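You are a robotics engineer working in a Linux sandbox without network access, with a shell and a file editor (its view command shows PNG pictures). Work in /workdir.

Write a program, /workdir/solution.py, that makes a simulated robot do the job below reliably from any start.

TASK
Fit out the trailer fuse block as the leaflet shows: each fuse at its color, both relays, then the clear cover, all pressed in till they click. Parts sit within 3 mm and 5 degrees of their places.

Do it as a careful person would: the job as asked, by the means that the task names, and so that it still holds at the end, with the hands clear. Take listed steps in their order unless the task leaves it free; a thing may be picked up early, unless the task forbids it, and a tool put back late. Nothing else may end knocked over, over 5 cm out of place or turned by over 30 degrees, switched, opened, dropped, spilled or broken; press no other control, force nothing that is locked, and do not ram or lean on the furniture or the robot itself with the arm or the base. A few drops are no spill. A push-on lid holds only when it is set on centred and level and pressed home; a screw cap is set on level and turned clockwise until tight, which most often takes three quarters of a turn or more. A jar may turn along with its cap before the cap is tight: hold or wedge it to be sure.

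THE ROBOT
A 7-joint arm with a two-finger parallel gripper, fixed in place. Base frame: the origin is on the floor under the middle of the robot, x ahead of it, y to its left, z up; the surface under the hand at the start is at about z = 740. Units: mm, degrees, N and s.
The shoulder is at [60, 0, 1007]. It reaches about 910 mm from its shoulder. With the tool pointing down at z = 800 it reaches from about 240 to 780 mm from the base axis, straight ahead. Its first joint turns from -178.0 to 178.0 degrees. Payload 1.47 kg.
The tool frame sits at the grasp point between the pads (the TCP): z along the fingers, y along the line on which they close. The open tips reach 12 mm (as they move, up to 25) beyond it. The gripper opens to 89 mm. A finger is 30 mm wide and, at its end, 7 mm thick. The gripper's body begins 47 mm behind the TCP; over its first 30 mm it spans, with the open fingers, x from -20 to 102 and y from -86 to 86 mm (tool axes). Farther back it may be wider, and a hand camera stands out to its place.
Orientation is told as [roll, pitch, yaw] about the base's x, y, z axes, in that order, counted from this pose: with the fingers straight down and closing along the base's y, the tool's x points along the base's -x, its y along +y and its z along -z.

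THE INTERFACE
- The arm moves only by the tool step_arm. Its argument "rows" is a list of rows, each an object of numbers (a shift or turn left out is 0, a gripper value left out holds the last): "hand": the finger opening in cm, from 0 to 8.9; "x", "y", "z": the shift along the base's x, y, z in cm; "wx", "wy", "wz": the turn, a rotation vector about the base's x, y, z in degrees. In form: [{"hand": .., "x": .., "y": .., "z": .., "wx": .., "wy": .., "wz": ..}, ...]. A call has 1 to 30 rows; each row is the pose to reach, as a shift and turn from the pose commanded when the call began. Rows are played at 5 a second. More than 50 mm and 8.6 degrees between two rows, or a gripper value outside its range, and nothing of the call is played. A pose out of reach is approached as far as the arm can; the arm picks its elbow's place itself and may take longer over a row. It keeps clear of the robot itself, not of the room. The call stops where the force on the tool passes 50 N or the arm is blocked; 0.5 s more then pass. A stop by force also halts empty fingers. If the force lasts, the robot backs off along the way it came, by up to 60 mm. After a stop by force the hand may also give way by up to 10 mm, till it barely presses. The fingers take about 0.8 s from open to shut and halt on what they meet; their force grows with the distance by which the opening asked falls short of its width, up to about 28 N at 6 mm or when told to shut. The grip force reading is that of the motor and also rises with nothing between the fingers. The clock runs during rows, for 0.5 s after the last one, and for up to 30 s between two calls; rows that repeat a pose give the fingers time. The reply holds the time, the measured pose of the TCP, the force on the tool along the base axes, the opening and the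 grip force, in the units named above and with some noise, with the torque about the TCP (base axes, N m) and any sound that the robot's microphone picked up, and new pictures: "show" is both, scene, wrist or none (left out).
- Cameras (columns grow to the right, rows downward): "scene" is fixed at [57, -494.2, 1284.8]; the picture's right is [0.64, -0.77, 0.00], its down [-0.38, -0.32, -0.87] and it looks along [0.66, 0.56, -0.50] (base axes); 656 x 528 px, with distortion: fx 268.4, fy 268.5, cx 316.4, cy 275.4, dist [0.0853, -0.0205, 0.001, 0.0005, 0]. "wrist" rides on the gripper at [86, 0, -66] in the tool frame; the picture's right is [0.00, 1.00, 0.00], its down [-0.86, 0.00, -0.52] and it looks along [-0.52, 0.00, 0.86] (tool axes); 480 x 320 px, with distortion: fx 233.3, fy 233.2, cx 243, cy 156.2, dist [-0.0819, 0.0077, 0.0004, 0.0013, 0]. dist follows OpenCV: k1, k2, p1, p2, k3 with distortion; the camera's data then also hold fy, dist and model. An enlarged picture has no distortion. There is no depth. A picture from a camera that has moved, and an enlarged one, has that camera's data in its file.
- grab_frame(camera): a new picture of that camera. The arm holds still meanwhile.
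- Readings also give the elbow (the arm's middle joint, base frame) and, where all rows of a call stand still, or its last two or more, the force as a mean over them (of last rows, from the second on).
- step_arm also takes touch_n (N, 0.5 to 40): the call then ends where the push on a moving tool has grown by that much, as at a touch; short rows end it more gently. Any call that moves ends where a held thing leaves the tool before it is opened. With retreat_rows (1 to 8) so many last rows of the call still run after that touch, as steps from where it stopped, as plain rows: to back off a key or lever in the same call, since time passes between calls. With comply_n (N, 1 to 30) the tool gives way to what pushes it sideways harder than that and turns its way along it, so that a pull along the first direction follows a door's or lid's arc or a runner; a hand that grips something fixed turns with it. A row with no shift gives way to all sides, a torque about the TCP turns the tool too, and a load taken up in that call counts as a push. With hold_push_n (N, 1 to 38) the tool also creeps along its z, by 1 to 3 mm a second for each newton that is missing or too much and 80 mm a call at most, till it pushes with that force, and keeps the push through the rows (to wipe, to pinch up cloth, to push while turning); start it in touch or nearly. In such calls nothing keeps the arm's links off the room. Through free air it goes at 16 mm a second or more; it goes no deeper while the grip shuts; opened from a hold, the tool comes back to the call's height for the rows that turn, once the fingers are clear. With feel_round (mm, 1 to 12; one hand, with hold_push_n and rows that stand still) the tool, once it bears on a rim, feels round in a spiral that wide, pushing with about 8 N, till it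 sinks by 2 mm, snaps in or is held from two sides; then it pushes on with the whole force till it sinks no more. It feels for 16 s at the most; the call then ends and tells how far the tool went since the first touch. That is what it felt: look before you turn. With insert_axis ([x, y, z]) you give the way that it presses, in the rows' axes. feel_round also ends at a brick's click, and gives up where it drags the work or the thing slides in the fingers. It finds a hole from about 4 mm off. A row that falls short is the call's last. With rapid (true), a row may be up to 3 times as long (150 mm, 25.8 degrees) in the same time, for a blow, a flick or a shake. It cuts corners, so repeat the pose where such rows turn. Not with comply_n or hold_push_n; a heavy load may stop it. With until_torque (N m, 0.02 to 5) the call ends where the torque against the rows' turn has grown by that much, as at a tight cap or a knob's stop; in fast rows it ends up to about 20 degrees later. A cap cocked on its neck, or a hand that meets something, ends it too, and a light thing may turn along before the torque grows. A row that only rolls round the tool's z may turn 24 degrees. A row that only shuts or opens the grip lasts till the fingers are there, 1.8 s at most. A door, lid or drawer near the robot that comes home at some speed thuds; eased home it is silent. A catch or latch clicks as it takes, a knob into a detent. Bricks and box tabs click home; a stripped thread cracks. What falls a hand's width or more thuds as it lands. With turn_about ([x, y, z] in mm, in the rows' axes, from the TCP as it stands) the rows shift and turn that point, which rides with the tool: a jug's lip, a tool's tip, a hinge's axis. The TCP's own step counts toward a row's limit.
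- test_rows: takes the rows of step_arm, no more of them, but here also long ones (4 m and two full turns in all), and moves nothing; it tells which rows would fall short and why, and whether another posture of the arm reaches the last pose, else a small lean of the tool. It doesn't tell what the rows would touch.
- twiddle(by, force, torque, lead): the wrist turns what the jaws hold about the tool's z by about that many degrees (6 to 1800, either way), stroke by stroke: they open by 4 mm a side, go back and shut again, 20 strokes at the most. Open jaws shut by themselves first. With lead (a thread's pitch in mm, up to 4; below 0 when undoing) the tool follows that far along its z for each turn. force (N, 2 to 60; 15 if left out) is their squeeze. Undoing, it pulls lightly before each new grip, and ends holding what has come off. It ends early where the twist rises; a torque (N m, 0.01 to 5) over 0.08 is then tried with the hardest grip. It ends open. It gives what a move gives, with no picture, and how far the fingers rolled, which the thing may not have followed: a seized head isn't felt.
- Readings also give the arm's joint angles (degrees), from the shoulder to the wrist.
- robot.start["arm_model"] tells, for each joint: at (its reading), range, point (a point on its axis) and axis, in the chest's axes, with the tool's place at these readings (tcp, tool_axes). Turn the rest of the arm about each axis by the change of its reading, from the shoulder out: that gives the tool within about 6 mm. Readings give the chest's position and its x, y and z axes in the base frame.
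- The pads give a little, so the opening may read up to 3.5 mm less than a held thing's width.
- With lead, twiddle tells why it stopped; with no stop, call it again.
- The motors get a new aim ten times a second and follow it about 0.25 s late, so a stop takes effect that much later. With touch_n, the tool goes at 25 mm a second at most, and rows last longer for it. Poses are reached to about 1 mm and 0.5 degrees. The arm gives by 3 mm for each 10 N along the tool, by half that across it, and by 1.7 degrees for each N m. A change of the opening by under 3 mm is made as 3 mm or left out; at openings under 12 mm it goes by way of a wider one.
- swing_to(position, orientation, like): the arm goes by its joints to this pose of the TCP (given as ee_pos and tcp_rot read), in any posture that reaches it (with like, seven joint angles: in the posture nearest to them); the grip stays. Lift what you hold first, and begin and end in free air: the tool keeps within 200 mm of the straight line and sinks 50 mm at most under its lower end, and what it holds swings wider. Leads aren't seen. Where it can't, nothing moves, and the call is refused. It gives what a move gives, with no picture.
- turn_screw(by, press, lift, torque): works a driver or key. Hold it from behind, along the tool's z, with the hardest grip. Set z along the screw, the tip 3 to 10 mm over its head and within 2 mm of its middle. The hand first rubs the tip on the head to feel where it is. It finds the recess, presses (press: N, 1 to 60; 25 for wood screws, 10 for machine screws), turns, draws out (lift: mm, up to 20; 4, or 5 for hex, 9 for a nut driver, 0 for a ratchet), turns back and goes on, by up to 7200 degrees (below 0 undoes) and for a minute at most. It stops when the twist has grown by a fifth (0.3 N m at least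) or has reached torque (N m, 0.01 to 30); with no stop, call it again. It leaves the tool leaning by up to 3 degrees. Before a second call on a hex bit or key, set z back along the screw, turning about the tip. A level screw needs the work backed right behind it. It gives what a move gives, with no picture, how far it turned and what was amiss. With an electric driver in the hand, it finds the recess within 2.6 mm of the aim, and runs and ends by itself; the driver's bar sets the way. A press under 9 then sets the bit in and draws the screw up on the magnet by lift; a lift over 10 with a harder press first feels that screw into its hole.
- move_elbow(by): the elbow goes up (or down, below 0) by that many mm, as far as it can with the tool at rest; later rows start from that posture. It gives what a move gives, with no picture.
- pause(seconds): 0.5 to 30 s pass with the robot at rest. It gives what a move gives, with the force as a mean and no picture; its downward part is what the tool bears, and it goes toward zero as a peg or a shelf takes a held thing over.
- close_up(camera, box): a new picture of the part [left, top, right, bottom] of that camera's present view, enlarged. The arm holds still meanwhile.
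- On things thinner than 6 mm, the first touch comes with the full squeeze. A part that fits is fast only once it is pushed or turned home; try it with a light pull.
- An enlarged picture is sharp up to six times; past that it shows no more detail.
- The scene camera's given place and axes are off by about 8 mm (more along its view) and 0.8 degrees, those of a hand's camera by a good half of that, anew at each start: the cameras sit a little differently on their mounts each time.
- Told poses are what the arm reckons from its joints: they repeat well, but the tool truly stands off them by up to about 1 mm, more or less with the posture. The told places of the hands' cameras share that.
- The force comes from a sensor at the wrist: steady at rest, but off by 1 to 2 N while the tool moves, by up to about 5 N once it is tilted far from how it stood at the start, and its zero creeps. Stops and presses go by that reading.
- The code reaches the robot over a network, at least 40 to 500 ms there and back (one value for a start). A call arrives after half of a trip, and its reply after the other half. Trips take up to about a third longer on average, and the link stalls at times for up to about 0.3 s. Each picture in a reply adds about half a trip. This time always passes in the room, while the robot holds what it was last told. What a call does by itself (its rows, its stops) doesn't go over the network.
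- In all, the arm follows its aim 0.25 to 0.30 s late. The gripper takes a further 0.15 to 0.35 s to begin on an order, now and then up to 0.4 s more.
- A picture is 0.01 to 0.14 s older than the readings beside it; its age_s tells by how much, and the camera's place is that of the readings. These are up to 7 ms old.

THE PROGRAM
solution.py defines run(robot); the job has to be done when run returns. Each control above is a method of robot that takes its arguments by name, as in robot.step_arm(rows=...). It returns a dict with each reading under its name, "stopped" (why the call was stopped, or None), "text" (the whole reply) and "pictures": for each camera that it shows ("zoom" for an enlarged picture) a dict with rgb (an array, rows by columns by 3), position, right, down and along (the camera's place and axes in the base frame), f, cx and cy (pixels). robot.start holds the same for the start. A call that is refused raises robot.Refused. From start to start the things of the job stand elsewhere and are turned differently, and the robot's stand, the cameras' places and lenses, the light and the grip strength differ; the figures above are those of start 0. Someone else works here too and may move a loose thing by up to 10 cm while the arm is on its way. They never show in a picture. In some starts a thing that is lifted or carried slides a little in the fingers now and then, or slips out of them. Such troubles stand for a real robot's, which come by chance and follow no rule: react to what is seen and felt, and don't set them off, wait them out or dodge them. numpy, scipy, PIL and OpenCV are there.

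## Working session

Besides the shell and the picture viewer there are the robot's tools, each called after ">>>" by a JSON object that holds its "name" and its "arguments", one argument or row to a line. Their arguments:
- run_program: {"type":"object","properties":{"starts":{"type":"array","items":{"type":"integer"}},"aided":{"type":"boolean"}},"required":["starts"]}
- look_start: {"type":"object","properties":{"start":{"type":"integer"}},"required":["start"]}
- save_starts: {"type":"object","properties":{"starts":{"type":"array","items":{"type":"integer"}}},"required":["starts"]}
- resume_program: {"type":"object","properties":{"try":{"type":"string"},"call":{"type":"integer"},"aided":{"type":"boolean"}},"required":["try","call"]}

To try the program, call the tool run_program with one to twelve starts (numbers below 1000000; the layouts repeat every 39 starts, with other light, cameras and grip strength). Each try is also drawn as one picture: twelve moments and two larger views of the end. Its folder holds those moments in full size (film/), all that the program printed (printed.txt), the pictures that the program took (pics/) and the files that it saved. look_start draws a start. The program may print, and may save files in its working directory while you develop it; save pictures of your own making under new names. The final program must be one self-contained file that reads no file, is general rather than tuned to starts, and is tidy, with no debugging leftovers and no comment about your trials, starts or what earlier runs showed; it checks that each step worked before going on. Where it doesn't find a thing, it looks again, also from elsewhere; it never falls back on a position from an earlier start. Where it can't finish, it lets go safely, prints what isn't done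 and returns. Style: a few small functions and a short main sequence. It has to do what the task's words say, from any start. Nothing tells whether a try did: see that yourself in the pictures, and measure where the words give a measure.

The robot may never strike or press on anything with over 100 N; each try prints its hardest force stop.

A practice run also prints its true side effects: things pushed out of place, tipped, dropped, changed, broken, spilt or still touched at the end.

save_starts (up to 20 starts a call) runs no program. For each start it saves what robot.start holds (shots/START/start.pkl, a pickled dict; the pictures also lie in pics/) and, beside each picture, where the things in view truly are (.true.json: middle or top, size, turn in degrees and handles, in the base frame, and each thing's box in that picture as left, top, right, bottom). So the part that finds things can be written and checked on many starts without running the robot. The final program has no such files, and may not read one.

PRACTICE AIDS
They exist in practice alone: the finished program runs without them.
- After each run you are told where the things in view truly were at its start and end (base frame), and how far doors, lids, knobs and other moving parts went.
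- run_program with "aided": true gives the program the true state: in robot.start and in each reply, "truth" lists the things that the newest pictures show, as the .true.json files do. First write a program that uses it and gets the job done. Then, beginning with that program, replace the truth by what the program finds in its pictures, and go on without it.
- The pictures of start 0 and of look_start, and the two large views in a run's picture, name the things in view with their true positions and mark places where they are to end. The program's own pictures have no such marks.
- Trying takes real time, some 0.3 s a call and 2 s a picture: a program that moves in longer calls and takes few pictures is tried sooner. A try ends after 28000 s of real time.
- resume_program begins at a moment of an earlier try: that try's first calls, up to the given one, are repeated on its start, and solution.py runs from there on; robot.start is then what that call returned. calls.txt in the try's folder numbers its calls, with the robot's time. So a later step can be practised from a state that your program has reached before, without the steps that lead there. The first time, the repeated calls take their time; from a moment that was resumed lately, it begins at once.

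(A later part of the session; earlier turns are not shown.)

>>> {"name": "run_program", "arguments": {
  "starts": [248,249,250,251,252,253,254,255,256,257,258,259]
}}

```text
start 248: the program ran to its end; ended at 1109 s after 577 calls; force stops 3, the hardest at 54 N; side effects: none; picture: runs/067_start248/film.png
truly, at the start (base frame, mm): red fuse middle [484.0, 307.0, 744.0], turned 10.0 degrees; yellow fuse middle [542.0, 276.0, 744.0], turned -62.0 degrees; green fuse middle [343.0, 102.0, 744.0], turned 45.0 degrees; orange fuse middle [604.0, 52.0, 744.0], turned -174.0 degrees; blue fuse middle [386.0, -15.0, 744.0], turned 34.0 degrees; relay middle [437.0, -300.0, 752.0], turned -156.0 degrees; relay middle [409.0, -395.0, 752.0], turned 29.0 degrees; fuse block cover middle [801.0, -427.0, 765.0], turned 179.0 degrees; purple fuse middle [540.0, 168.0, 765.0], turned -90.0 degrees; fuse holder middle [540.0, 150.0, 750.0], turned -90.0 degrees; leaflet middle [805.0, -93.0, 873.0], turned -106.0 degrees
truly, at the end (base frame, mm): red fuse middle [531.0, -120.0, 786.0], turned -90.0 degrees; yellow fuse middle [530.0, -96.0, 786.0], turned -90.0 degrees; green fuse middle [530.0, -48.0, 785.0], turned -90.0 degrees; orange fuse middle [530.0, -144.0, 785.0], turned -90.0 degrees; blue fuse middle [530.0, -72.0, 786.0], turned -90.0 degrees; relay middle [530.0, -182.0, 789.0], turned -90.0 degrees; relay middle [530.0, -225.0, 789.0], turned -90.0 degrees; fuse block cover middle [530.0, -140.0, 790.0], turned -90.0 degrees; leaflet middle [805.0, -93.0, 873.0], turned -106.0 degrees; relay holder middle [505.0, -380.0, 750.0], turned -90.0 degrees; fuse holder middle [540.0, 150.0, 750.0], turned -90.0 degrees; purple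 fuse middle [540.0, 168.0, 765.0], turned -90.0 degrees
The fuse block is fitted out.

start 249: the program ran to its end; ended at 1086 s after 628 calls; force stops 3, the hardest at 50 N; side effects: none; picture: runs/067_start249/film.png
truly, at the start (base frame, mm): red fuse middle [340.0, 73.0, 744.0], turned 19.0 degrees; yellow fuse middle [673.0, 279.0, 744.0], turned 73.0 degrees; green fuse middle [632.0, 146.0, 744.0], turned -7.0 degrees; orange fuse middle [406.0, 48.0, 744.0], turned -55.0 degrees; blue fuse middle [642.0, 105.0, 744.0], turned 93.0 degrees; relay middle [414.0, -348.0, 752.0], turned 35.0 degrees; relay middle [342.0, -431.0, 752.0], turned 3.0 degrees; fuse block cover middle [773.0, -412.0, 765.0], turned -93.0 degrees; purple fuse middle [540.0, 168.0, 765.0], turned -90.0 degrees; fuse holder middle [540.0, 150.0, 750.0], turned -90.0 degrees
truly, at the end (base frame, mm): red fuse middle [530.0, -120.0, 786.0], turned -90.0 degrees; yellow fuse middle [530.0, -96.0, 786.0], turned -90.0 degrees; green fuse middle [530.0, -48.0, 785.0], turned -90.0 degrees; orange fuse middle [530.0, -144.0, 785.0], turned -90.0 degrees; blue fuse middle [530.0, -72.0, 786.0], turned -90.0 degrees; relay middle [530.0, -182.0, 789.0], turned -90.0 degrees; relay middle [531.0, -225.0, 789.0], turned -90.0 degrees; fuse block cover middle [530.0, -140.0, 790.0], turned 90.0 degrees; leaflet middle [803.0, -8.0, 873.0], turned -84.0 degrees; relay holder middle [505.0, -380.0, 750.0], turned -90.0 degrees; fuse holder middle [540.0, 150.0, 750.0], turned -90.0 degrees; purple fuse middle [540.0, 168.0, 765.0], turned -90.0 degrees
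yellow fuse: the held thing left the tool; the commanded pose is now the measured one
The fuse block is fitted out.

start 250: the program ran to its end; ended at 1313 s after 680 calls; force stops 0; side effects: none; picture: runs/067_start250/film.png
truly, at the start (base frame, mm): red fuse middle [419.0, 548.0, 744.0], turned -78.0 degrees; yellow fuse middle [504.0, 484.0, 744.0], turned -80.0 degrees; green fuse middle [441.0, 307.0, 744.0], turned -2.0 degrees; orange fuse middle [592.0, 332.0, 765.0], turned -113.0 degrees; blue fuse middle [535.0, 355.0, 744.0], turned 139.0 degrees; relay middle [390.0, -23.0, 752.0], turned -151.0 degrees; relay middle [512.0, -200.0, 752.0], turned 127.0 degrees; fuse block cover middle [649.0, -166.0, 765.0], turned 120.0 degrees; relay holder middle [431.0, -94.0, 750.0], turned -92.0 degrees
truly, at the end (base frame, mm): red fuse middle [530.0, 130.0, 786.0], turned -90.0 degrees; yellow fuse middle [530.0, 154.0, 785.0], turned -90.0 degrees; green fuse middle [530.0, 202.0, 786.0], turned -90.0 degrees; orange fuse middle [530.0, 106.0, 785.0], turned -90.0 degrees; blue fuse middle [530.0, 178.0, 785.0], turned -90.0 degrees; relay middle [530.0, 25.0, 789.0], turned -90.0 degrees; relay middle [530.0, 68.0, 789.0], turned -90.0 degrees; fuse block cover middle [530.0, 110.0, 790.0], turned 90.0 degrees; relay holder middle [431.0, -94.0, 750.0], turned -92.0 degrees; leaflet middle [861.0, 83.0, 873.0], turned -88.0 degrees; fuse holder middle [612.0, 380.0, 750.0], turned -113.0 degrees; purple fuse middle [619.0, 396.0, 765.0], turned -113.0 degrees
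relay 2: the held thing left the tool; the commanded pose is now the measured one
relay 2: the held thing left the tool; the commanded pose is now the measured one
The fuse block is fitted out.

start 251: the program ran to its end; ended at 975 s after 572 calls; force stops 2, the hardest at 50 N; side effects: none; picture: runs/067_start251/film.png
truly, at the start (base frame, mm): red fuse middle [526.0, 473.0, 744.0], turned -98.0 degrees; yellow fuse middle [483.0, 350.0, 744.0], turned 127.0 degrees; green fuse middle [640.0, 283.0, 765.0], turned -90.0 degrees; orange fuse middle [750.0, 228.0, 744.0], turned -31.0 degrees; blue fuse middle [460.0, 104.0, 744.0], turned 105.0 degrees; relay middle [505.0, -76.0, 752.0], turned -6.0 degrees; relay middle [634.0, -337.0, 752.0], turned 168.0 degrees; fuse block cover middle [762.0, -200.0, 765.0], turned 83.0 degrees; purple fuse middle [640.0, 318.0, 765.0], turned -90.0 degrees; fuse holder middle [640.0, 300.0, 750.0], turned -90.0 degrees
truly, at the end (base frame, mm): red fuse middle [630.0, 30.0, 785.0], turned -90.0 degrees; yellow fuse middle [630.0, 54.0, 785.0], turned -90.0 degrees; green fuse middle [630.0, 102.0, 785.0], turned -90.0 degrees; orange fuse middle [630.0, 6.0, 785.0], turned -90.0 degrees; blue fuse middle [630.0, 78.0, 785.0], turned -90.0 degrees; relay middle [630.0, -75.0, 789.0], turned -90.0 degrees; relay middle [630.0, -32.0, 789.0], turned -90.0 degrees; fuse block cover middle [630.0, 10.0, 790.0], turned 90.0 degrees; relay holder middle [605.0, -230.0, 750.0], turned -90.0 degrees; leaflet middle [950.0, -94.0, 873.0], turned -93.0 degrees; fuse holder middle [640.0, 300.0, 750.0], turned -90.0 degrees; purple fuse middle [640.0, 318.0, 765.0], turned -90.0 degrees
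blue fuse: the held thing left the tool; the commanded pose is now the measured one
The fuse block is fitted out.

start 252: the program ran to its end; ended at 1264 s after 602 calls; force stops 2, the hardest at 50 N; side effects: none; picture: runs/067_start252/film.png
truly, at the start (base frame, mm): red fuse middle [559.0, 135.0, 765.0], turned 90.0 degrees; yellow fuse middle [688.0, 40.0, 744.0], turned -94.0 degrees; green fuse middle [458.0, -31.0, 744.0], turned -160.0 degrees; orange fuse middle [661.0, -59.0, 744.0], turned 163.0 degrees; blue fuse middle [400.0, -172.0, 744.0], turned -144.0 degrees; relay middle [452.0, -348.0, 752.0], turned -27.0 degrees; relay middle [395.0, -435.0, 752.0], turned -144.0 degrees; fuse block cover middle [655.0, -515.0, 765.0], turned -83.0 degrees; purple fuse middle [590.0, 68.0, 765.0], turned -90.0 degrees; fuse holder middle [590.0, 50.0, 750.0], turned -90.0 degrees
truly, at the end (base frame, mm): red fuse middle [581.0, -220.0, 786.0], turned -90.0 degrees; yellow fuse middle [580.0, -196.0, 786.0], turned -90.0 degrees; green fuse middle [580.0, -148.0, 786.0], turned -90.0 degrees; orange fuse middle [581.0, -244.0, 786.0], turned -90.0 degrees; blue fuse middle [580.0, -172.0, 785.0], turned -90.0 degrees; relay middle [580.0, -282.0, 789.0], turned -90.0 degrees; relay middle [580.0, -325.0, 789.0], turned -90.0 degrees; fuse block cover middle [580.0, -240.0, 790.0], turned -90.0 degrees; leaflet middle [841.0, -262.0, 873.0], turned -83.0 degrees; relay holder middle [555.0, -480.0, 750.0], turned -90.0 degrees; fuse holder middle [589.0, 48.0, 750.0], turned -91.0 degrees; purple fuse middle [590.0, 66.0, 765.0], turned -91.0 degrees
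orange fuse: the fingers stand 0 mm apart
The fuse block is fitted out.

start 253: the program ran to its end; ended at 1203 s after 594 calls; force stops 1, the hardest at 50 N; side effects: none; picture: runs/067_start253/film.png
truly, at the start (base frame, mm): red fuse middle [109.0, 646.0, 744.0], turned -148.0 degrees; yellow fuse middle [171.0, 579.0, 744.0], turned -156.0 degrees; green fuse middle [216.0, 542.0, 744.0], turned 164.0 degrees; orange fuse middle [289.0, 573.0, 744.0], turned 93.0 degrees; blue fuse middle [306.0, 457.0, 744.0], turned 50.0 degrees; relay middle [405.0, 332.0, 752.0], turned -26.0 degrees; relay middle [562.0, 213.0, 752.0], turned -16.0 degrees; fuse block cover middle [801.0, 285.0, 765.0], turned -32.0 degrees; purple fuse middle [299.0, 677.0, 765.0], turned -45.0 degrees; fuse holder middle [311.0, 665.0, 750.0], turned -45.0 degrees
truly, at the end (base frame, mm): red fuse middle [495.0, 467.0, 786.0], turned -45.0 degrees; yellow fuse middle [478.0, 484.0, 786.0], turned 135.0 degrees; green fuse middle [444.0, 518.0, 786.0], turned 135.0 degrees; orange fuse middle [512.0, 450.0, 786.0], turned -45.0 degrees; blue fuse middle [461.0, 501.0, 786.0], turned -45.0 degrees; relay middle [570.0, 393.0, 789.0], turned -45.0 degrees; relay middle [539.0, 423.0, 789.0], turned -45.0 degrees; fuse block cover middle [509.0, 453.0, 790.0], turned -45.0 degrees; relay holder middle [661.0, 265.0, 750.0], turned -45.0 degrees; leaflet middle [788.0, 570.0, 873.0], turned -39.0 degrees; fuse holder middle [311.0, 665.0, 750.0], turned -45.0 degrees; purple fuse middle [299.0, 677.0, 765.0], turned -45.0 degrees
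green fuse: it is no longer where it was
yellow fuse: the held thing left the tool; the commanded pose is now the measured one
The fuse block is fitted out.

start 254: the program ran to its end; ended at 1018 s after 594 calls; force stops 1, the hardest at 50 N; side effects: none; picture: runs/067_start254/film.png
truly, at the start (base frame, mm): red fuse middle [457.0, 109.0, 744.0], turned -17.0 degrees; yellow fuse middle [359.0, -51.0, 744.0], turned 177.0 degrees; green fuse middle [524.0, 55.0, 744.0], turned 15.0 degrees; orange fuse middle [584.0, -50.0, 744.0], turned -128.0 degrees; blue fuse middle [301.0, -65.0, 744.0], turned -96.0 degrees; relay middle [450.0, -393.0, 752.0], turned -127.0 degrees; relay middle [316.0, -422.0, 752.0], turned 97.0 degrees; fuse block cover middle [650.0, -483.0, 765.0], turned 89.0 degrees; purple fuse middle [628.0, 97.0, 765.0], turned -94.0 degrees; fuse holder middle [627.0, 79.0, 750.0], turned -94.0 degrees
truly, at the end (base frame, mm): red fuse middle [531.0, -220.0, 786.0], turned -90.0 degrees; yellow fuse middle [530.0, -196.0, 785.0], turned -90.0 degrees; green fuse middle [530.0, -148.0, 786.0], turned -90.0 degrees; orange fuse middle [530.0, -244.0, 786.0], turned -90.0 degrees; blue fuse middle [530.0, -172.0, 786.0], turned -90.0 degrees; relay middle [529.0, -282.0, 789.0], turned -90.0 degrees; relay middle [530.0, -325.0, 789.0], turned -90.0 degrees; fuse block cover middle [530.0, -240.0, 790.0], turned 90.0 degrees; relay holder middle [505.0, -480.0, 750.0], turned -90.0 degrees; leaflet middle [850.0, -241.0, 873.0], turned -93.0 degrees; fuse holder middle [627.0, 79.0, 750.0], turned -94.0 degrees
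green fuse: the fingers stand 0 mm apart
red fuse: no free way found
The fuse block is fitted out.

start 255: the program ran to its end; ended at 1142 s after 647 calls; force stops 0; side effects: none; picture: runs/067_start255/film.png
truly, at the start (base frame, mm): red fuse middle [701.0, 257.0, 744.0], turned -71.0 degrees; yellow fuse middle [642.0, 216.0, 744.0], turned 39.0 degrees; green fuse middle [401.0, 171.0, 744.0], turned -46.0 degrees; orange fuse middle [658.0, 119.0, 744.0], turned -75.0 degrees; blue fuse middle [376.0, 92.0, 744.0], turned -165.0 degrees; relay middle [401.0, -238.0, 752.0], turned -45.0 degrees; relay middle [536.0, -313.0, 752.0], turned 165.0 degrees; fuse block cover middle [695.0, -387.0, 765.0], turned -118.0 degrees; relay holder middle [433.0, -321.0, 750.0], turned -93.0 degrees
truly, at the end (base frame, mm): red fuse middle [530.0, -70.0, 785.0], turned -90.0 degrees; yellow fuse middle [530.0, -46.0, 785.0], turned -90.0 degrees; green fuse middle [530.0, 2.0, 785.0], turned -90.0 degrees; orange fuse middle [530.0, -94.0, 786.0], turned -90.0 degrees; blue fuse middle [531.0, -22.0, 786.0], turned -90.0 degrees; relay middle [531.0, -175.0, 789.0], turned -90.0 degrees; relay middle [531.0, -132.0, 789.0], turned -90.0 degrees; fuse block cover middle [530.0, -90.0, 790.0], turned -90.0 degrees; leaflet middle [806.0, -5.0, 873.0], turned -93.0 degrees; relay holder middle [433.0, -321.0, 750.0], turned -93.0 degrees; fuse holder middle [540.0, 200.0, 750.0], turned -90.0 degrees; purple fuse middle [540.0, 218.0, 765.0], turned -90.0 degrees
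green fuse: stopped in row 11: the held thing left the tool; the commanded pose is now the measured one
blue fuse: stopped in row 9: the held thing left the tool; the commanded pose is now the measured one
red fuse: the fingers stand 0 mm apart
relay 2: the held thing left the tool; the commanded pose is now the measured one
The fuse block is fitted out.

start 256: the program ran to its end; ended at 1119 s after 600 calls; force stops 2, the hardest at 50 N; side effects: none; picture: runs/067_start256/film.png
truly, at the start (base frame, mm): red fuse middle [739.0, 216.0, 744.0], turned -7.0 degrees; yellow fuse middle [661.0, 204.0, 744.0], turned -113.0 degrees; green fuse middle [519.0, 140.0, 744.0], turned -102.0 degrees; orange fuse middle [452.0, 108.0, 744.0], turned 52.0 degrees; blue fuse middle [680.0, -11.0, 744.0], turned 61.0 degrees; relay middle [458.0, -308.0, 752.0], turned 105.0 degrees; relay middle [706.0, -322.0, 752.0], turned -80.0 degrees; fuse block cover middle [685.0, -497.0, 765.0], turned -93.0 degrees; purple fuse middle [576.0, 115.0, 765.0], turned -85.0 degrees; fuse holder middle [577.0, 98.0, 750.0], turned -85.0 degrees
truly, at the end (base frame, mm): red fuse middle [580.0, -170.0, 786.0], turned -90.0 degrees; yellow fuse middle [580.0, -146.0, 785.0], turned -90.0 degrees; green fuse middle [580.0, -98.0, 785.0], turned -90.0 degrees; orange fuse middle [580.0, -194.0, 785.0], turned -90.0 degrees; blue fuse middle [580.0, -122.0, 785.0], turned -90.0 degrees; relay middle [580.0, -275.0, 789.0], turned -90.0 degrees; relay middle [580.0, -232.0, 789.0], turned -90.0 degrees; fuse block cover middle [580.0, -190.0, 790.0], turned -90.0 degrees; leaflet middle [860.0, -144.0, 873.0], turned -85.0 degrees; relay holder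 middle [555.0, -430.0, 750.0], turned -90.0 degrees; fuse holder middle [577.0, 98.0, 750.0], turned -85.0 degrees; purple fuse middle [576.0, 115.0, 765.0], turned -85.0 degrees
The fuse block is fitted out.

start 257: the program ran to its end; ended at 1722 s after 950 calls; force stops 1, the hardest at 50 N; side effects: none; picture: runs/067_start257/film.png
truly, at the start (base frame, mm): red fuse middle [417.0, 391.0, 744.0], turned -132.0 degrees; yellow fuse middle [598.0, 321.0, 765.0], turned -89.0 degrees; green fuse middle [508.0, 304.0, 744.0], turned 118.0 degrees; orange fuse middle [398.0, 213.0, 744.0], turned -112.0 degrees; blue fuse middle [452.0, 72.0, 744.0], turned 52.0 degrees; relay middle [432.0, -177.0, 752.0], turned -40.0 degrees; relay middle [617.0, -355.0, 752.0], turned -120.0 degrees; fuse block cover middle [729.0, -354.0, 765.0], turned -102.0 degrees; relay holder middle [555.0, -280.0, 750.0], turned -90.0 degrees
truly, at the end (base frame, mm): red fuse middle [580.0, -20.0, 786.0], turned -90.0 degrees; yellow fuse middle [580.0, 4.0, 786.0], turned 90.0 degrees; green fuse middle [580.0, 52.0, 786.0], turned 90.0 degrees; orange fuse middle [581.0, -44.0, 785.0], turned -90.0 degrees; blue fuse middle [580.0, 28.0, 785.0], turned -90.0 degrees; relay middle [580.0, -125.0, 789.0], turned -90.0 degrees; relay middle [580.0, -82.0, 789.0], turned -90.0 degrees; fuse block cover middle [580.0, -40.0, 790.0], turned 90.0 degrees; leaflet middle [845.0, 11.0, 873.0], turned -82.0 degrees; relay holder middle [555.0, -280.0, 750.0], turned -90.0 degrees; fuse holder middle [597.0, 234.0, 750.0], turned -90.0 degrees; purple fuse middle [598.0, 252.0, 765.0], turned -90.0 degrees
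yellow fuse: the fingers stand 0 mm apart
yellow fuse: the held thing left the tool; the commanded pose is now the measured one
yellow fuse: the held thing left the tool; the commanded pose is now the measured one
relay 1: it did not click home
cover: the held thing left the tool; the commanded pose is now the measured one
The fuse block is fitted out.

start 258: the program ran to its end; ended at 1079 s after 538 calls; force stops 0; side effects: none; picture: runs/067_start258/film.png
truly, at the start (base frame, mm): red fuse middle [478.0, 219.0, 744.0], turned 109.0 degrees; yellow fuse middle [462.0, 157.0, 744.0], turned 116.0 degrees; green fuse middle [469.0, 29.0, 744.0], turned 163.0 degrees; orange fuse middle [449.0, -37.0, 744.0], turned 81.0 degrees; blue fuse middle [524.0, -32.0, 744.0], turned -108.0 degrees; relay middle [559.0, -348.0, 752.0], turned -163.0 degrees; relay middle [455.0, -453.0, 752.0], turned -166.0 degrees; fuse block cover middle [675.0, -475.0, 765.0], turned 88.0 degrees; purple fuse middle [590.0, 118.0, 765.0], turned -90.0 degrees; fuse holder middle [590.0, 100.0, 750.0], turned -90.0 degrees
truly, at the end (base frame, mm): red fuse middle [580.0, -170.0, 786.0], turned -90.0 degrees; yellow fuse middle [581.0, -146.0, 786.0], turned -90.0 degrees; green fuse middle [580.0, -98.0, 786.0], turned 90.0 degrees; orange fuse middle [581.0, -194.0, 786.0], turned -90.0 degrees; blue fuse middle [581.0, -122.0, 786.0], turned -90.0 degrees; relay middle [580.0, -232.0, 789.0], turned -90.0 degrees; relay middle [580.0, -275.0, 789.0], turned -90.0 degrees; fuse block cover middle [580.0, -190.0, 790.0], turned 90.0 degrees; relay holder middle [555.0, -430.0, 750.0], turned -90.0 degrees; leaflet middle [877.0, -250.0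, 873.0], turned -82.0 degrees; fuse holder middle [590.0, 100.0, 750.0], turned -90.0 degrees; purple fuse middle [590.0, 118.0, 765.0], turned -90.0 degrees
green fuse: the fingers stand 0 mm apart
The fuse block is fitted out.

start 259: the program ran to its end; ended at 1027 s after 615 calls; force stops 0; side effects: none; picture: runs/067_start259/film.png
truly, at the start (base frame, mm): red fuse middle [751.0, 177.0, 744.0], turned 37.0 degrees; yellow fuse middle [650.0, 217.0, 744.0], turned 7.0 degrees; green fuse middle [494.0, 191.0, 744.0], turned 115.0 degrees; orange fuse middle [351.0, -11.0, 744.0], turned -88.0 degrees; blue fuse middle [426.0, -75.0, 744.0], turned 147.0 degrees; relay middle [417.0, -269.0, 752.0], turned 60.0 degrees; relay middle [316.0, -378.0, 752.0], turned 150.0 degrees; fuse block cover middle [577.0, -561.0, 765.0], turned 1.0 degrees; relay holder middle [505.0, -380.0, 750.0], turned -90.0 degrees
truly, at the end (base frame, mm): red fuse middle [530.0, -120.0, 785.0], turned -90.0 degrees; yellow fuse middle [530.0, -96.0, 786.0], turned -90.0 degrees; green fuse middle [530.0, -48.0, 785.0], turned 90.0 degrees; orange fuse middle [530.0, -144.0, 785.0], turned -90.0 degrees; blue fuse middle [530.0, -72.0, 785.0], turned -90.0 degrees; relay middle [530.0, -182.0, 789.0], turned -90.0 degrees; relay middle [530.0, -225.0, 789.0], turned -90.0 degrees; fuse block cover middle [530.0, -140.0, 790.0], turned 90.0 degrees; leaflet middle [778.0, -176.0, 873.0], turned -105.0 degrees; relay holder middle [505.0, -380.0, 750.0], turned -90.0 degrees; fuse holder middle [557.0, 180.0, 750.0], turned -94.0 degrees; purple fuse middle [558.0, 197.0, 765.0], turned -94.0 degrees
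green fuse: no free way found
blue fuse: the fingers stand 0 mm apart
The fuse block is fitted out.
```

```bash
cd /workdir; python dev/ends.py 067; ls -la dev/ends.png; cat dev/ends.py
```

```text
-rw-r--r-- 1 agent agent 2008237 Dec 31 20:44 dev/ends.png
import sys,glob,cv2,numpy as np
ims=[]
for d in sorted(glob.glob('/workdir/runs/%s_*'%sys.argv[1])):
    im=cv2.imread(d+'/film.png'); h,w=im.shape[:2]
    a=cv2.resize(im[600:,:640],(480,300),interpolation=cv2.INTER_AREA)
    cv2.putText(a,d.split('start')[-1],(2,22),0,0.7,(0,255,255),2); ims.append(a)
while len(ims)%3: ims.append(0*ims[0])
cv2.imwrite('/workdir/dev/ends.png',np.vstack([np.hstack(ims[i:i+3]) for i in range(0,len(ims),3)]))
```

View /workdir/dev/ends.png

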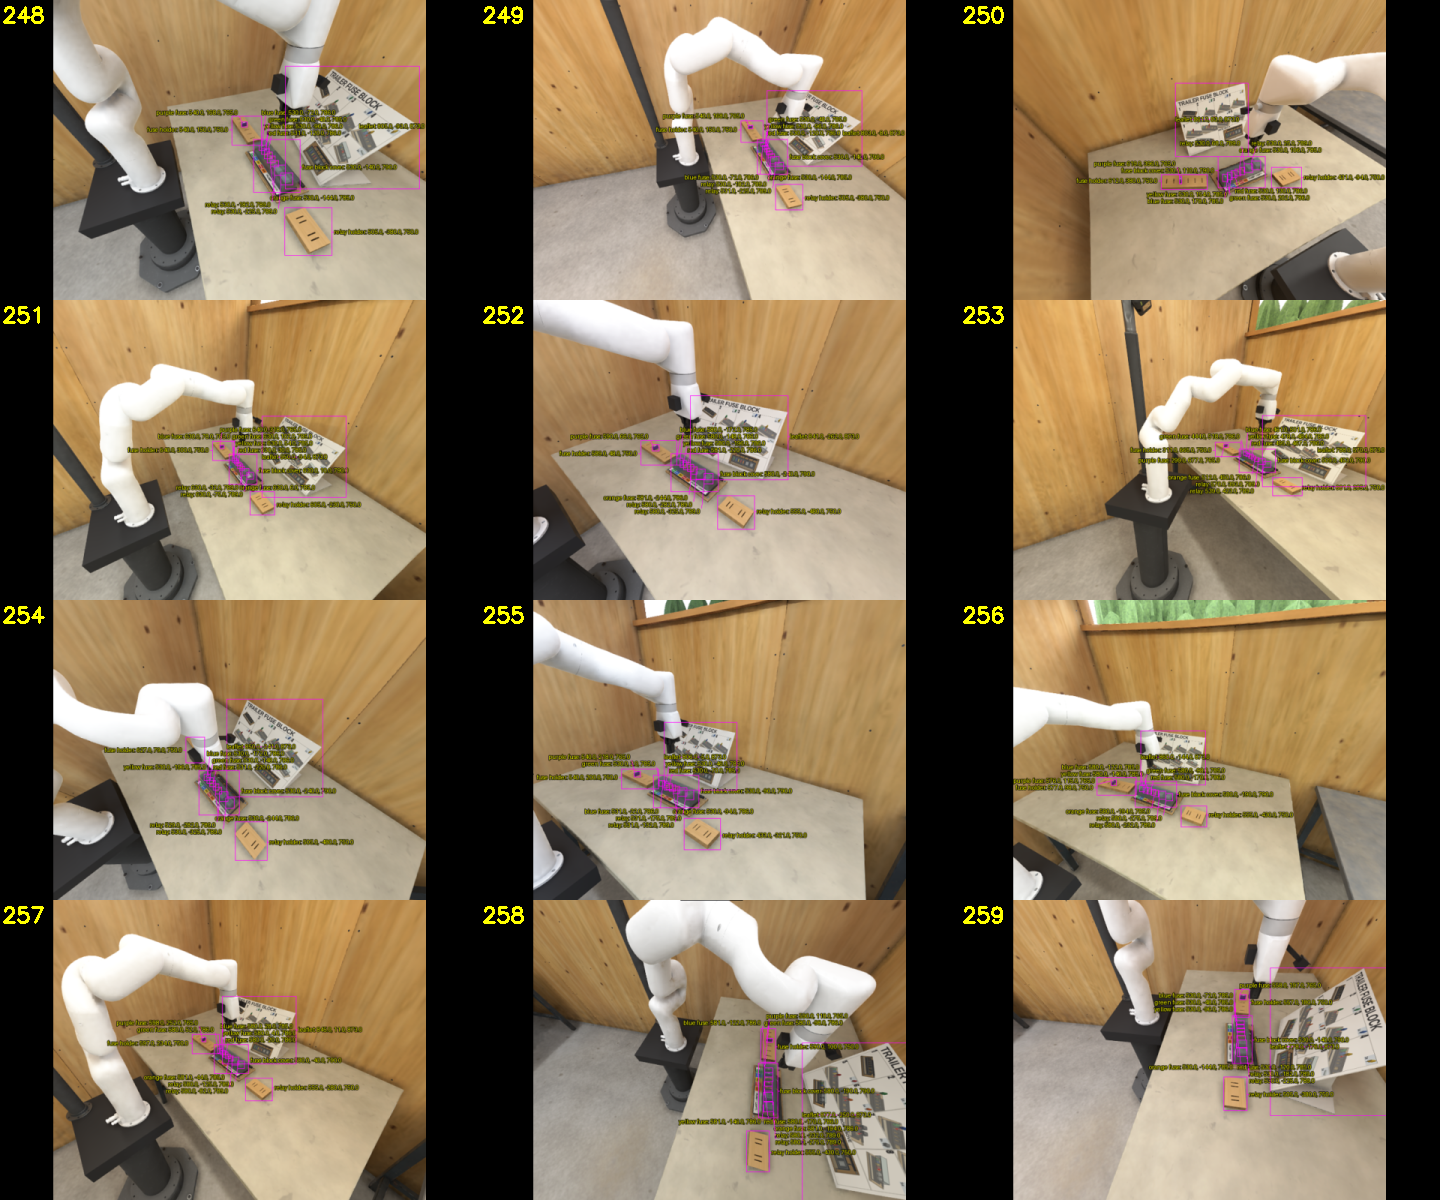

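>>> {"name": "run_program", "arguments": {
  "starts": [260,261,262,263,264,265,266,267,268,269,270,271]
}}

```text
start 260: the program ran to its end; ended at 833 s after 505 calls; force stops 1, the hardest at 50 N; side effects: none; picture: runs/068_start260/film.png
truly, at the start (base frame, mm): red fuse middle [494.0, 411.0, 744.0], turned -20.0 degrees; yellow fuse middle [454.0, 300.0, 744.0], turned -140.0 degrees; green fuse middle [412.0, 109.0, 744.0], turned -47.0 degrees; orange fuse middle [321.0, 81.0, 744.0], turned -41.0 degrees; blue fuse middle [473.0, 192.0, 744.0], turned -2.0 degrees; relay middle [396.0, -209.0, 768.0], turned -98.0 degrees; relay middle [423.0, -374.0, 752.0], turned 67.0 degrees; fuse block cover middle [564.0, -373.0, 765.0], turned -96.0 degrees; purple fuse middle [540.0, 218.0, 765.0], turned -90.0 degrees; fuse holder middle [540.0, 200.0, 750.0], turned -90.0 degrees
truly, at the end (base frame, mm): red fuse middle [530.0, -70.0, 786.0], turned -90.0 degrees; yellow fuse middle [530.0, -46.0, 786.0], turned -90.0 degrees; green fuse middle [530.0, 2.0, 785.0], turned -90.0 degrees; orange fuse middle [530.0, -94.0, 786.0], turned -90.0 degrees; blue fuse middle [530.0, -22.0, 786.0], turned -90.0 degrees; relay middle [530.0, -175.0, 789.0], turned -90.0 degrees; relay middle [530.0, -132.0, 789.0], turned 90.0 degrees; fuse block cover middle [530.0, -90.0, 790.0], turned -90.0 degrees; leaflet middle [744.0, 36.0, 873.0], turned -86.0 degrees; relay holder middle [392.0, -236.0, 750.0], turned -98.0 degrees; fuse holder middle [540.0, 200.0, 750.0], turned -90.0 degrees; purple fuse middle [540.0, 218.0, 765.0], turned -90.0 degrees
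The fuse block is fitted out.

start 261: the program ran to its end; ended at 1235 s after 613 calls; force stops 3, the hardest at 51 N; side effects: none; picture: runs/068_start261/film.png
truly, at the start (base frame, mm): red fuse middle [653.0, 197.0, 744.0], turned -153.0 degrees; yellow fuse middle [441.0, 163.0, 744.0], turned -118.0 degrees; green fuse middle [413.0, -88.0, 744.0], turned 177.0 degrees; orange fuse middle [484.0, 31.0, 744.0], turned -163.0 degrees; blue fuse middle [626.0, -70.0, 744.0], turned 92.0 degrees; relay middle [379.0, -361.0, 752.0], turned -124.0 degrees; relay middle [505.0, -574.0, 752.0], turned -5.0 degrees; fuse block cover middle [622.0, -552.0, 765.0], turned 106.0 degrees; relay holder middle [505.0, -480.0, 750.0], turned -90.0 degrees
truly, at the end (base frame, mm): red fuse middle [530.0, -220.0, 785.0], turned -90.0 degrees; yellow fuse middle [530.0, -196.0, 785.0], turned -90.0 degrees; green fuse middle [530.0, -148.0, 785.0], turned -90.0 degrees; orange fuse middle [530.0, -244.0, 785.0], turned -90.0 degrees; blue fuse middle [531.0, -172.0, 786.0], turned -90.0 degrees; relay middle [530.0, -325.0, 789.0], turned -90.0 degrees; relay middle [530.0, -282.0, 789.0], turned -90.0 degrees; fuse block cover middle [530.0, -240.0, 790.0], turned 90.0 degrees; leaflet middle [781.0, -181.0, 873.0], turned -88.0 degrees; relay holder middle [505.0, -480.0, 750.0], turned -90.0 degrees; fuse holder middle [540.0, 50.0, 750.0], turned -90.0 degrees; purple fuse middle [540.0, 68.0, 765.0], turned -90.0 degrees
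The fuse block is fitted out.

start 262: the program ran to its end; ended at 974 s after 547 calls; force stops 1, the hardest at 56 N; side effects: none; picture: runs/068_start262/film.png
truly, at the start (base frame, mm): red fuse middle [637.0, 101.0, 744.0], turned 61.0 degrees; yellow fuse middle [471.0, 148.0, 744.0], turned 24.0 degrees; green fuse middle [633.0, 1.0, 744.0], turned 107.0 degrees; orange fuse middle [399.0, -37.0, 744.0], turned -10.0 degrees; blue fuse middle [458.0, -52.0, 744.0], turned -137.0 degrees; relay middle [390.0, -370.0, 752.0], turned 23.0 degrees; relay middle [568.0, -662.0, 752.0], turned -40.0 degrees; fuse block cover middle [670.0, -586.0, 765.0], turned -74.0 degrees; purple fuse middle [540.0, 18.0, 765.0], turned -90.0 degrees; fuse holder middle [540.0, 0.0, 750.0], turned -90.0 degrees
truly, at the end (base frame, mm): red fuse middle [531.0, -270.0, 785.0], turned -90.0 degrees; yellow fuse middle [530.0, -246.0, 785.0], turned -90.0 degrees; green fuse middle [531.0, -198.0, 786.0], turned 90.0 degrees; orange fuse middle [530.0, -294.0, 785.0], turned -90.0 degrees; blue fuse middle [530.0, -222.0, 786.0], turned -90.0 degrees; relay middle [530.0, -375.0, 789.0], turned 90.0 degrees; relay middle [530.0, -332.0, 789.0], turned -90.0 degrees; fuse block cover middle [530.0, -290.0, 790.0], turned -90.0 degrees; leaflet middle [807.0, -222.0, 873.0], turned -98.0 degrees; relay holder middle [505.0, -530.0, 750.0], turned -90.0 degrees; fuse holder middle [540.0, 0.0, 750.0], turned -90.0 degrees; purple fuse middle [540.0, 18.0, 765.0], turned -90.0 degrees
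The fuse block is fitted out.

start 263: the program ran to its end; ended at 975 s after 501 calls; force stops 0; side effects: none; picture: runs/068_start263/film.png
truly, at the start (base frame, mm): red fuse middle [346.0, 36.0, 744.0], turned 20.0 degrees; yellow fuse middle [530.0, -2.0, 744.0], turned -165.0 degrees; green fuse middle [636.0, -34.0, 765.0], turned -79.0 degrees; orange fuse middle [339.0, -133.0, 744.0], turned 127.0 degrees; blue fuse middle [444.0, -133.0, 744.0], turned -144.0 degrees; relay middle [538.0, -492.0, 752.0], turned 143.0 degrees; relay middle [418.0, -466.0, 752.0], turned 19.0 degrees; fuse block cover middle [680.0, -465.0, 765.0], turned -90.0 degrees; relay holder middle [520.0, -573.0, 750.0], turned -84.0 degrees
truly, at the end (base frame, mm): red fuse middle [530.0, -270.0, 785.0], turned -90.0 degrees; yellow fuse middle [530.0, -246.0, 786.0], turned -90.0 degrees; green fuse middle [530.0, -198.0, 786.0], turned -90.0 degrees; orange fuse middle [530.0, -294.0, 785.0], turned -90.0 degrees; blue fuse middle [530.0, -222.0, 785.0], turned -90.0 degrees; relay middle [530.0, -332.0, 789.0], turned -90.0 degrees; relay middle [530.0, -375.0, 789.0], turned 90.0 degrees; fuse block cover middle [530.0, -290.0, 790.0], turned -90.0 degrees; leaflet middle [858.0, -293.0, 873.0], turned -80.0 degrees; relay holder middle [520.0, -573.0, 750.0], turned -84.0 degrees; purple fuse middle [630.0, 0.0, 765.0], turned -79.0 degrees; fuse holder middle [633.0, -17.0, 750.0], turned -79.0 degrees
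The fuse block is fitted out.

start 264: the program ran to its end; ended at 1301 s after 627 calls; force stops 2, the hardest at 52 N; side effects: none; picture: runs/068_start264/film.png
truly, at the start (base frame, mm): red fuse middle [353.0, 68.0, 744.0], turned 110.0 degrees; yellow fuse middle [427.0, -18.0, 744.0], turned 145.0 degrees; green fuse middle [431.0, -132.0, 744.0], turned 113.0 degrees; orange fuse middle [587.0, -149.0, 750.0], turned 89.0 degrees; blue fuse middle [418.0, -195.0, 744.0], turned 139.0 degrees; relay middle [501.0, -441.0, 756.0], turned -91.0 degrees; relay middle [417.0, -548.0, 752.0], turned -164.0 degrees; fuse block cover middle [630.0, -523.0, 765.0], turned 72.0 degrees; relay holder middle [505.0, -530.0, 750.0], turned -90.0 degrees
truly, at the end (base frame, mm): red fuse middle [530.0, -270.0, 785.0], turned -90.0 degrees; yellow fuse middle [530.0, -246.0, 786.0], turned -90.0 degrees; green fuse middle [530.0, -198.0, 785.0], turned 90.0 degrees; orange fuse middle [530.0, -294.0, 785.0], turned 90.0 degrees; blue fuse middle [530.0, -222.0, 785.0], turned -90.0 degrees; relay middle [530.0, -332.0, 789.0], turned -90.0 degrees; relay middle [530.0, -375.0, 789.0], turned 90.0 degrees; fuse block cover middle [530.0, -290.0, 790.0], turned 90.0 degrees; relay holder middle [505.0, -530.0, 750.0], turned -90.0 degrees; leaflet middle [837.0, -273.0, 873.0], turned -94.0 degrees; fuse holder middle [540.0, 0.0, 750.0], turned -90.0 degrees; purple fuse middle [540.0, 18.0, 765.0], turned -90.0 degrees
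orange fuse: stopped in row 11: the held thing left the tool; the commanded pose is now the measured one
orange fuse: the held thing left the tool; the commanded pose is now the measured one
The fuse block is fitted out.

start 265: the program ran to its end; ended at 981 s after 515 calls; force stops 2, the hardest at 50 N; side effects: none; picture: runs/068_start265/film.png
truly, at the start (base frame, mm): red fuse middle [639.0, 329.0, 744.0], turned 102.0 degrees; yellow fuse middle [469.0, 365.0, 744.0], turned -171.0 degrees; green fuse middle [645.0, 162.0, 744.0], turned -103.0 degrees; orange fuse middle [540.0, 248.0, 765.0], turned -90.0 degrees; blue fuse middle [350.0, 93.0, 744.0], turned -119.0 degrees; relay middle [365.0, -196.0, 768.0], turned -71.0 degrees; relay middle [551.0, -367.0, 752.0], turned -39.0 degrees; fuse block cover middle [653.0, -283.0, 765.0], turned 74.0 degrees; relay holder middle [373.0, -221.0, 750.0], turned -71.0 degrees
truly, at the end (base frame, mm): red fuse middle [531.0, 30.0, 786.0], turned -90.0 degrees; yellow fuse middle [530.0, 54.0, 785.0], turned -90.0 degrees; green fuse middle [530.0, 102.0, 785.0], turned -90.0 degrees; orange fuse middle [530.0, 6.0, 786.0], turned -90.0 degrees; blue fuse middle [530.0, 78.0, 785.0], turned -90.0 degrees; relay middle [530.0, -75.0, 789.0], turned -90.0 degrees; relay middle [530.0, -32.0, 789.0], turned -90.0 degrees; fuse block cover middle [530.0, 10.0, 790.0], turned 90.0 degrees; leaflet middle [808.0, 94.0, 873.0], turned -96.0 degrees; relay holder middle [374.0, -221.0, 750.0], turned -71.0 degrees; fuse holder middle [540.0, 300.0, 750.0], turned -90.0 degrees; purple fuse middle [540.0, 317.0, 765.0], turned -90.0 degrees
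yellow fuse: the fingers stand 0 mm apart
The fuse block is fitted out.

start 266: the program ran to its end; ended at 1080 s after 573 calls; force stops 0; side effects: none; picture: runs/068_start266/film.png
truly, at the start (base frame, mm): red fuse middle [825.0, 208.0, 744.0], turned -52.0 degrees; yellow fuse middle [552.0, 155.0, 744.0], turned 92.0 degrees; green fuse middle [739.0, 6.0, 744.0], turned 73.0 degrees; orange fuse middle [504.0, -31.0, 744.0], turned -177.0 degrees; blue fuse middle [463.0, -87.0, 744.0], turned 118.0 degrees; relay middle [474.0, -357.0, 752.0], turned 13.0 degrees; relay middle [514.0, -478.0, 752.0], turned -121.0 degrees; fuse block cover middle [727.0, -482.0, 765.0], turned 76.0 degrees; relay holder middle [605.0, -430.0, 750.0], turned -90.0 degrees
truly, at the end (base frame, mm): red fuse middle [631.0, -170.0, 786.0], turned -90.0 degrees; yellow fuse middle [631.0, -146.0, 786.0], turned -90.0 degrees; green fuse middle [631.0, -98.0, 786.0], turned 90.0 degrees; orange fuse middle [630.0, -194.0, 785.0], turned -90.0 degrees; blue fuse middle [631.0, -122.0, 786.0], turned -90.0 degrees; relay middle [630.0, -275.0, 789.0], turned 90.0 degrees; relay middle [630.0, -232.0, 789.0], turned -90.0 degrees; fuse block cover middle [630.0, -190.0, 790.0], turned -90.0 degrees; relay holder middle [605.0, -430.0, 750.0], turned -90.0 degrees; leaflet middle [935.0, -106.0, 873.0], turned -80.0 degrees; fuse holder middle [640.0, 100.0, 750.0], turned -90.0 degrees; purple fuse middle [640.0, 118.0, 765.0], turned -90.0 degrees
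yellow fuse: the fingers stand 0 mm apart
The fuse block is fitted out.

start 267: the program ran to its end; ended at 1098 s after 576 calls; force stops 1, the hardest at 50 N; side effects: none; picture: runs/068_start267/film.png
truly, at the start (base frame, mm): red fuse middle [486.0, 452.0, 744.0], turned 18.0 degrees; yellow fuse middle [526.0, 544.0, 744.0], turned 170.0 degrees; green fuse middle [604.0, 415.0, 744.0], turned 124.0 degrees; orange fuse middle [493.0, 236.0, 744.0], turned -74.0 degrees; blue fuse middle [599.0, 333.0, 744.0], turned -28.0 degrees; relay middle [517.0, -39.0, 752.0], turned -65.0 degrees; relay middle [643.0, -198.0, 752.0], turned 86.0 degrees; fuse block cover middle [825.0, -62.0, 765.0], turned -107.0 degrees; relay holder middle [655.0, -80.0, 750.0], turned -90.0 degrees
truly, at the end (base frame, mm): red fuse middle [680.0, 180.0, 785.0], turned -90.0 degrees; yellow fuse middle [680.0, 204.0, 785.0], turned -90.0 degrees; green fuse middle [680.0, 252.0, 785.0], turned -90.0 degrees; orange fuse middle [680.0, 156.0, 785.0], turned -90.0 degrees; blue fuse middle [680.0, 228.0, 786.0], turned -90.0 degrees; relay middle [680.0, 75.0, 789.0], turned -90.0 degrees; relay middle [680.0, 118.0, 789.0], turned -90.0 degrees; fuse block cover middle [680.0, 160.0, 790.0], turned -90.0 degrees; leaflet middle [877.0, 300.0, 873.0], turned -82.0 degrees; relay holder middle [655.0, -80.0, 750.0], turned -90.0 degrees; fuse holder middle [690.0, 450.0, 750.0], turned -90.0 degrees; purple fuse middle [690.0, 468.0, 765.0], turned -90.0 degrees
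green fuse: the held thing left the tool; the commanded pose is now the measured one
The fuse block is fitted out.

start 268: the program ran to its end; ended at 948 s after 546 calls; force stops 0; side effects: none; picture: runs/068_start268/film.png
truly, at the start (base frame, mm): red fuse middle [674.0, 363.0, 744.0], turned 37.0 degrees; yellow fuse middle [650.0, 430.0, 744.0], turned 170.0 degrees; green fuse middle [386.0, 145.0, 744.0], turned -155.0 degrees; orange fuse middle [343.0, 269.0, 744.0], turned -26.0 degrees; blue fuse middle [456.0, 206.0, 744.0], turned 174.0 degrees; relay middle [335.0, -177.0, 752.0], turned 167.0 degrees; relay middle [451.0, -135.0, 752.0], turned 24.0 degrees; fuse block cover middle [665.0, -356.0, 765.0], turned -70.0 degrees; purple fuse middle [540.0, 318.0, 765.0], turned -90.0 degrees; fuse holder middle [540.0, 300.0, 750.0], turned -90.0 degrees
truly, at the end (base frame, mm): red fuse middle [530.0, 30.0, 785.0], turned -90.0 degrees; yellow fuse middle [531.0, 54.0, 786.0], turned -90.0 degrees; green fuse middle [531.0, 102.0, 786.0], turned 90.0 degrees; orange fuse middle [530.0, 6.0, 785.0], turned -90.0 degrees; blue fuse middle [530.0, 78.0, 786.0], turned -90.0 degrees; relay middle [530.0, -75.0, 789.0], turned -90.0 degrees; relay middle [530.0, -32.0, 789.0], turned -90.0 degrees; fuse block cover middle [530.0, 10.0, 790.0], turned -90.0 degrees; relay holder middle [505.0, -230.0, 750.0], turned -90.0 degrees; leaflet middle [844.0, 61.0, 873.0], turned -69.0 degrees; fuse holder middle [540.0, 300.0, 750.0], turned -90.0 degrees; purple fuse middle [540.0, 318.0, 765.0], turned -90.0 degrees
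The fuse block is fitted out.

start 269: the program ran to its end; ended at 1186 s after 610 calls; force stops 1, the hardest at 50 N; side effects: none; picture: runs/068_start269/film.png
truly, at the start (base frame, mm): red fuse middle [411.0, 201.0, 744.0], turned -38.0 degrees; yellow fuse middle [494.0, 243.0, 744.0], turned 63.0 degrees; green fuse middle [524.0, 86.0, 744.0], turned -67.0 degrees; orange fuse middle [473.0, 20.0, 744.0], turned 155.0 degrees; blue fuse middle [440.0, 10.0, 744.0], turned -106.0 degrees; relay middle [446.0, -293.0, 752.0], turned -150.0 degrees; relay middle [383.0, -327.0, 752.0], turned -31.0 degrees; fuse block cover middle [644.0, -407.0, 765.0], turned -91.0 degrees; relay holder middle [555.0, -380.0, 750.0], turned -90.0 degrees
truly, at the end (base frame, mm): red fuse middle [580.0, -120.0, 785.0], turned -90.0 degrees; yellow fuse middle [580.0, -96.0, 785.0], turned -90.0 degrees; green fuse middle [580.0, -48.0, 785.0], turned -90.0 degrees; orange fuse middle [580.0, -144.0, 785.0], turned -90.0 degrees; blue fuse middle [580.0, -72.0, 785.0], turned -90.0 degrees; relay middle [580.0, -182.0, 789.0], turned -90.0 degrees; relay middle [580.0, -225.0, 789.0], turned -90.0 degrees; fuse block cover middle [580.0, -140.0, 790.0], turned -90.0 degrees; leaflet middle [836.0, -138.0, 873.0], turned -93.0 degrees; relay holder middle [555.0, -380.0, 750.0], turned -90.0 degrees; fuse holder middle [590.0, 150.0, 750.0], turned -90.0 degrees; purple fuse middle [590.0, 168.0, 765.0], turned -90.0 degrees
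The fuse block is fitted out.

start 270: the program ran to its end; ended at 886 s after 494 calls; force stops 1, the hardest at 51 N; side effects: none; picture: runs/068_start270/film.png
truly, at the start (base frame, mm): red fuse middle [655.0, 251.0, 765.0], turned -96.0 degrees; yellow fuse middle [389.0, 78.0, 744.0], turned -3.0 degrees; green fuse middle [393.0, 9.0, 744.0], turned 56.0 degrees; orange fuse middle [517.0, 62.0, 744.0], turned 85.0 degrees; blue fuse middle [636.0, 77.0, 765.0], turned -96.0 degrees; relay middle [468.0, -308.0, 752.0], turned -99.0 degrees; relay middle [461.0, -375.0, 752.0], turned -38.0 degrees; fuse block cover middle [570.0, -557.0, 765.0], turned -160.0 degrees; purple fuse middle [647.0, 181.0, 765.0], turned -96.0 degrees; fuse holder middle [645.0, 164.0, 750.0], turned -96.0 degrees
truly, at the end (base frame, mm): red fuse middle [580.0, -120.0, 786.0], turned -90.0 degrees; yellow fuse middle [580.0, -96.0, 786.0], turned -90.0 degrees; green fuse middle [580.0, -48.0, 786.0], turned 90.0 degrees; orange fuse middle [580.0, -144.0, 786.0], turned -90.0 degrees; blue fuse middle [580.0, -72.0, 786.0], turned -90.0 degrees; relay middle [580.0, -182.0, 789.0], turned -90.0 degrees; relay middle [580.0, -225.0, 789.0], turned -90.0 degrees; fuse block cover middle [580.0, -140.0, 790.0], turned -90.0 degrees; leaflet middle [829.0, -34.0, 873.0], turned -95.0 degrees; relay holder middle [555.0, -380.0, 750.0], turned -90.0 degrees; fuse holder middle [645.0, 163.0, 750.0], turned -96.0 degrees; purple fuse middle [647.0, 181.0, 765.0], turned -96.0 degrees
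The fuse block is fitted out.

start 271: the program ran to its end; ended at 879 s after 527 calls; force stops 1, the hardest at 50 N; side effects: none; picture: runs/068_start271/film.png
truly, at the start (base frame, mm): red fuse middle [564.0, 208.0, 744.0], turned -17.0 degrees; yellow fuse middle [819.0, 194.0, 744.0], turned -47.0 degrees; green fuse middle [712.0, 163.0, 744.0], turned 124.0 degrees; orange fuse middle [537.0, 10.0, 744.0], turned -92.0 degrees; blue fuse middle [636.0, -32.0, 744.0], turned -115.0 degrees; relay middle [512.0, -293.0, 752.0], turned -156.0 degrees; relay middle [511.0, -464.0, 752.0], turned -32.0 degrees; fuse block cover middle [736.0, -473.0, 765.0], turned -79.0 degrees; relay holder middle [605.0, -430.0, 750.0], turned -90.0 degrees
truly, at the end (base frame, mm): red fuse middle [631.0, -170.0, 785.0], turned -90.0 degrees; yellow fuse middle [630.0, -146.0, 786.0], turned -90.0 degrees; green fuse middle [630.0, -98.0, 786.0], turned 90.0 degrees; orange fuse middle [630.0, -194.0, 786.0], turned -90.0 degrees; blue fuse middle [630.0, -122.0, 786.0], turned -90.0 degrees; relay middle [631.0, -232.0, 789.0], turned -90.0 degrees; relay middle [631.0, -275.0, 789.0], turned -90.0 degrees; fuse block cover middle [630.0, -190.0, 790.0], turned -90.0 degrees; relay holder middle [605.0, -430.0, 750.0], turned -90.0 degrees; leaflet middle [950.0, -175.0, 873.0], turned -80.0 degrees; fuse holder middle [642.0, 107.0, 750.0], turned -88.0 degrees; purple fuse middle [641.0, 124.0, 765.0], turned -88.0 degrees
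The fuse block is fitted out.
```

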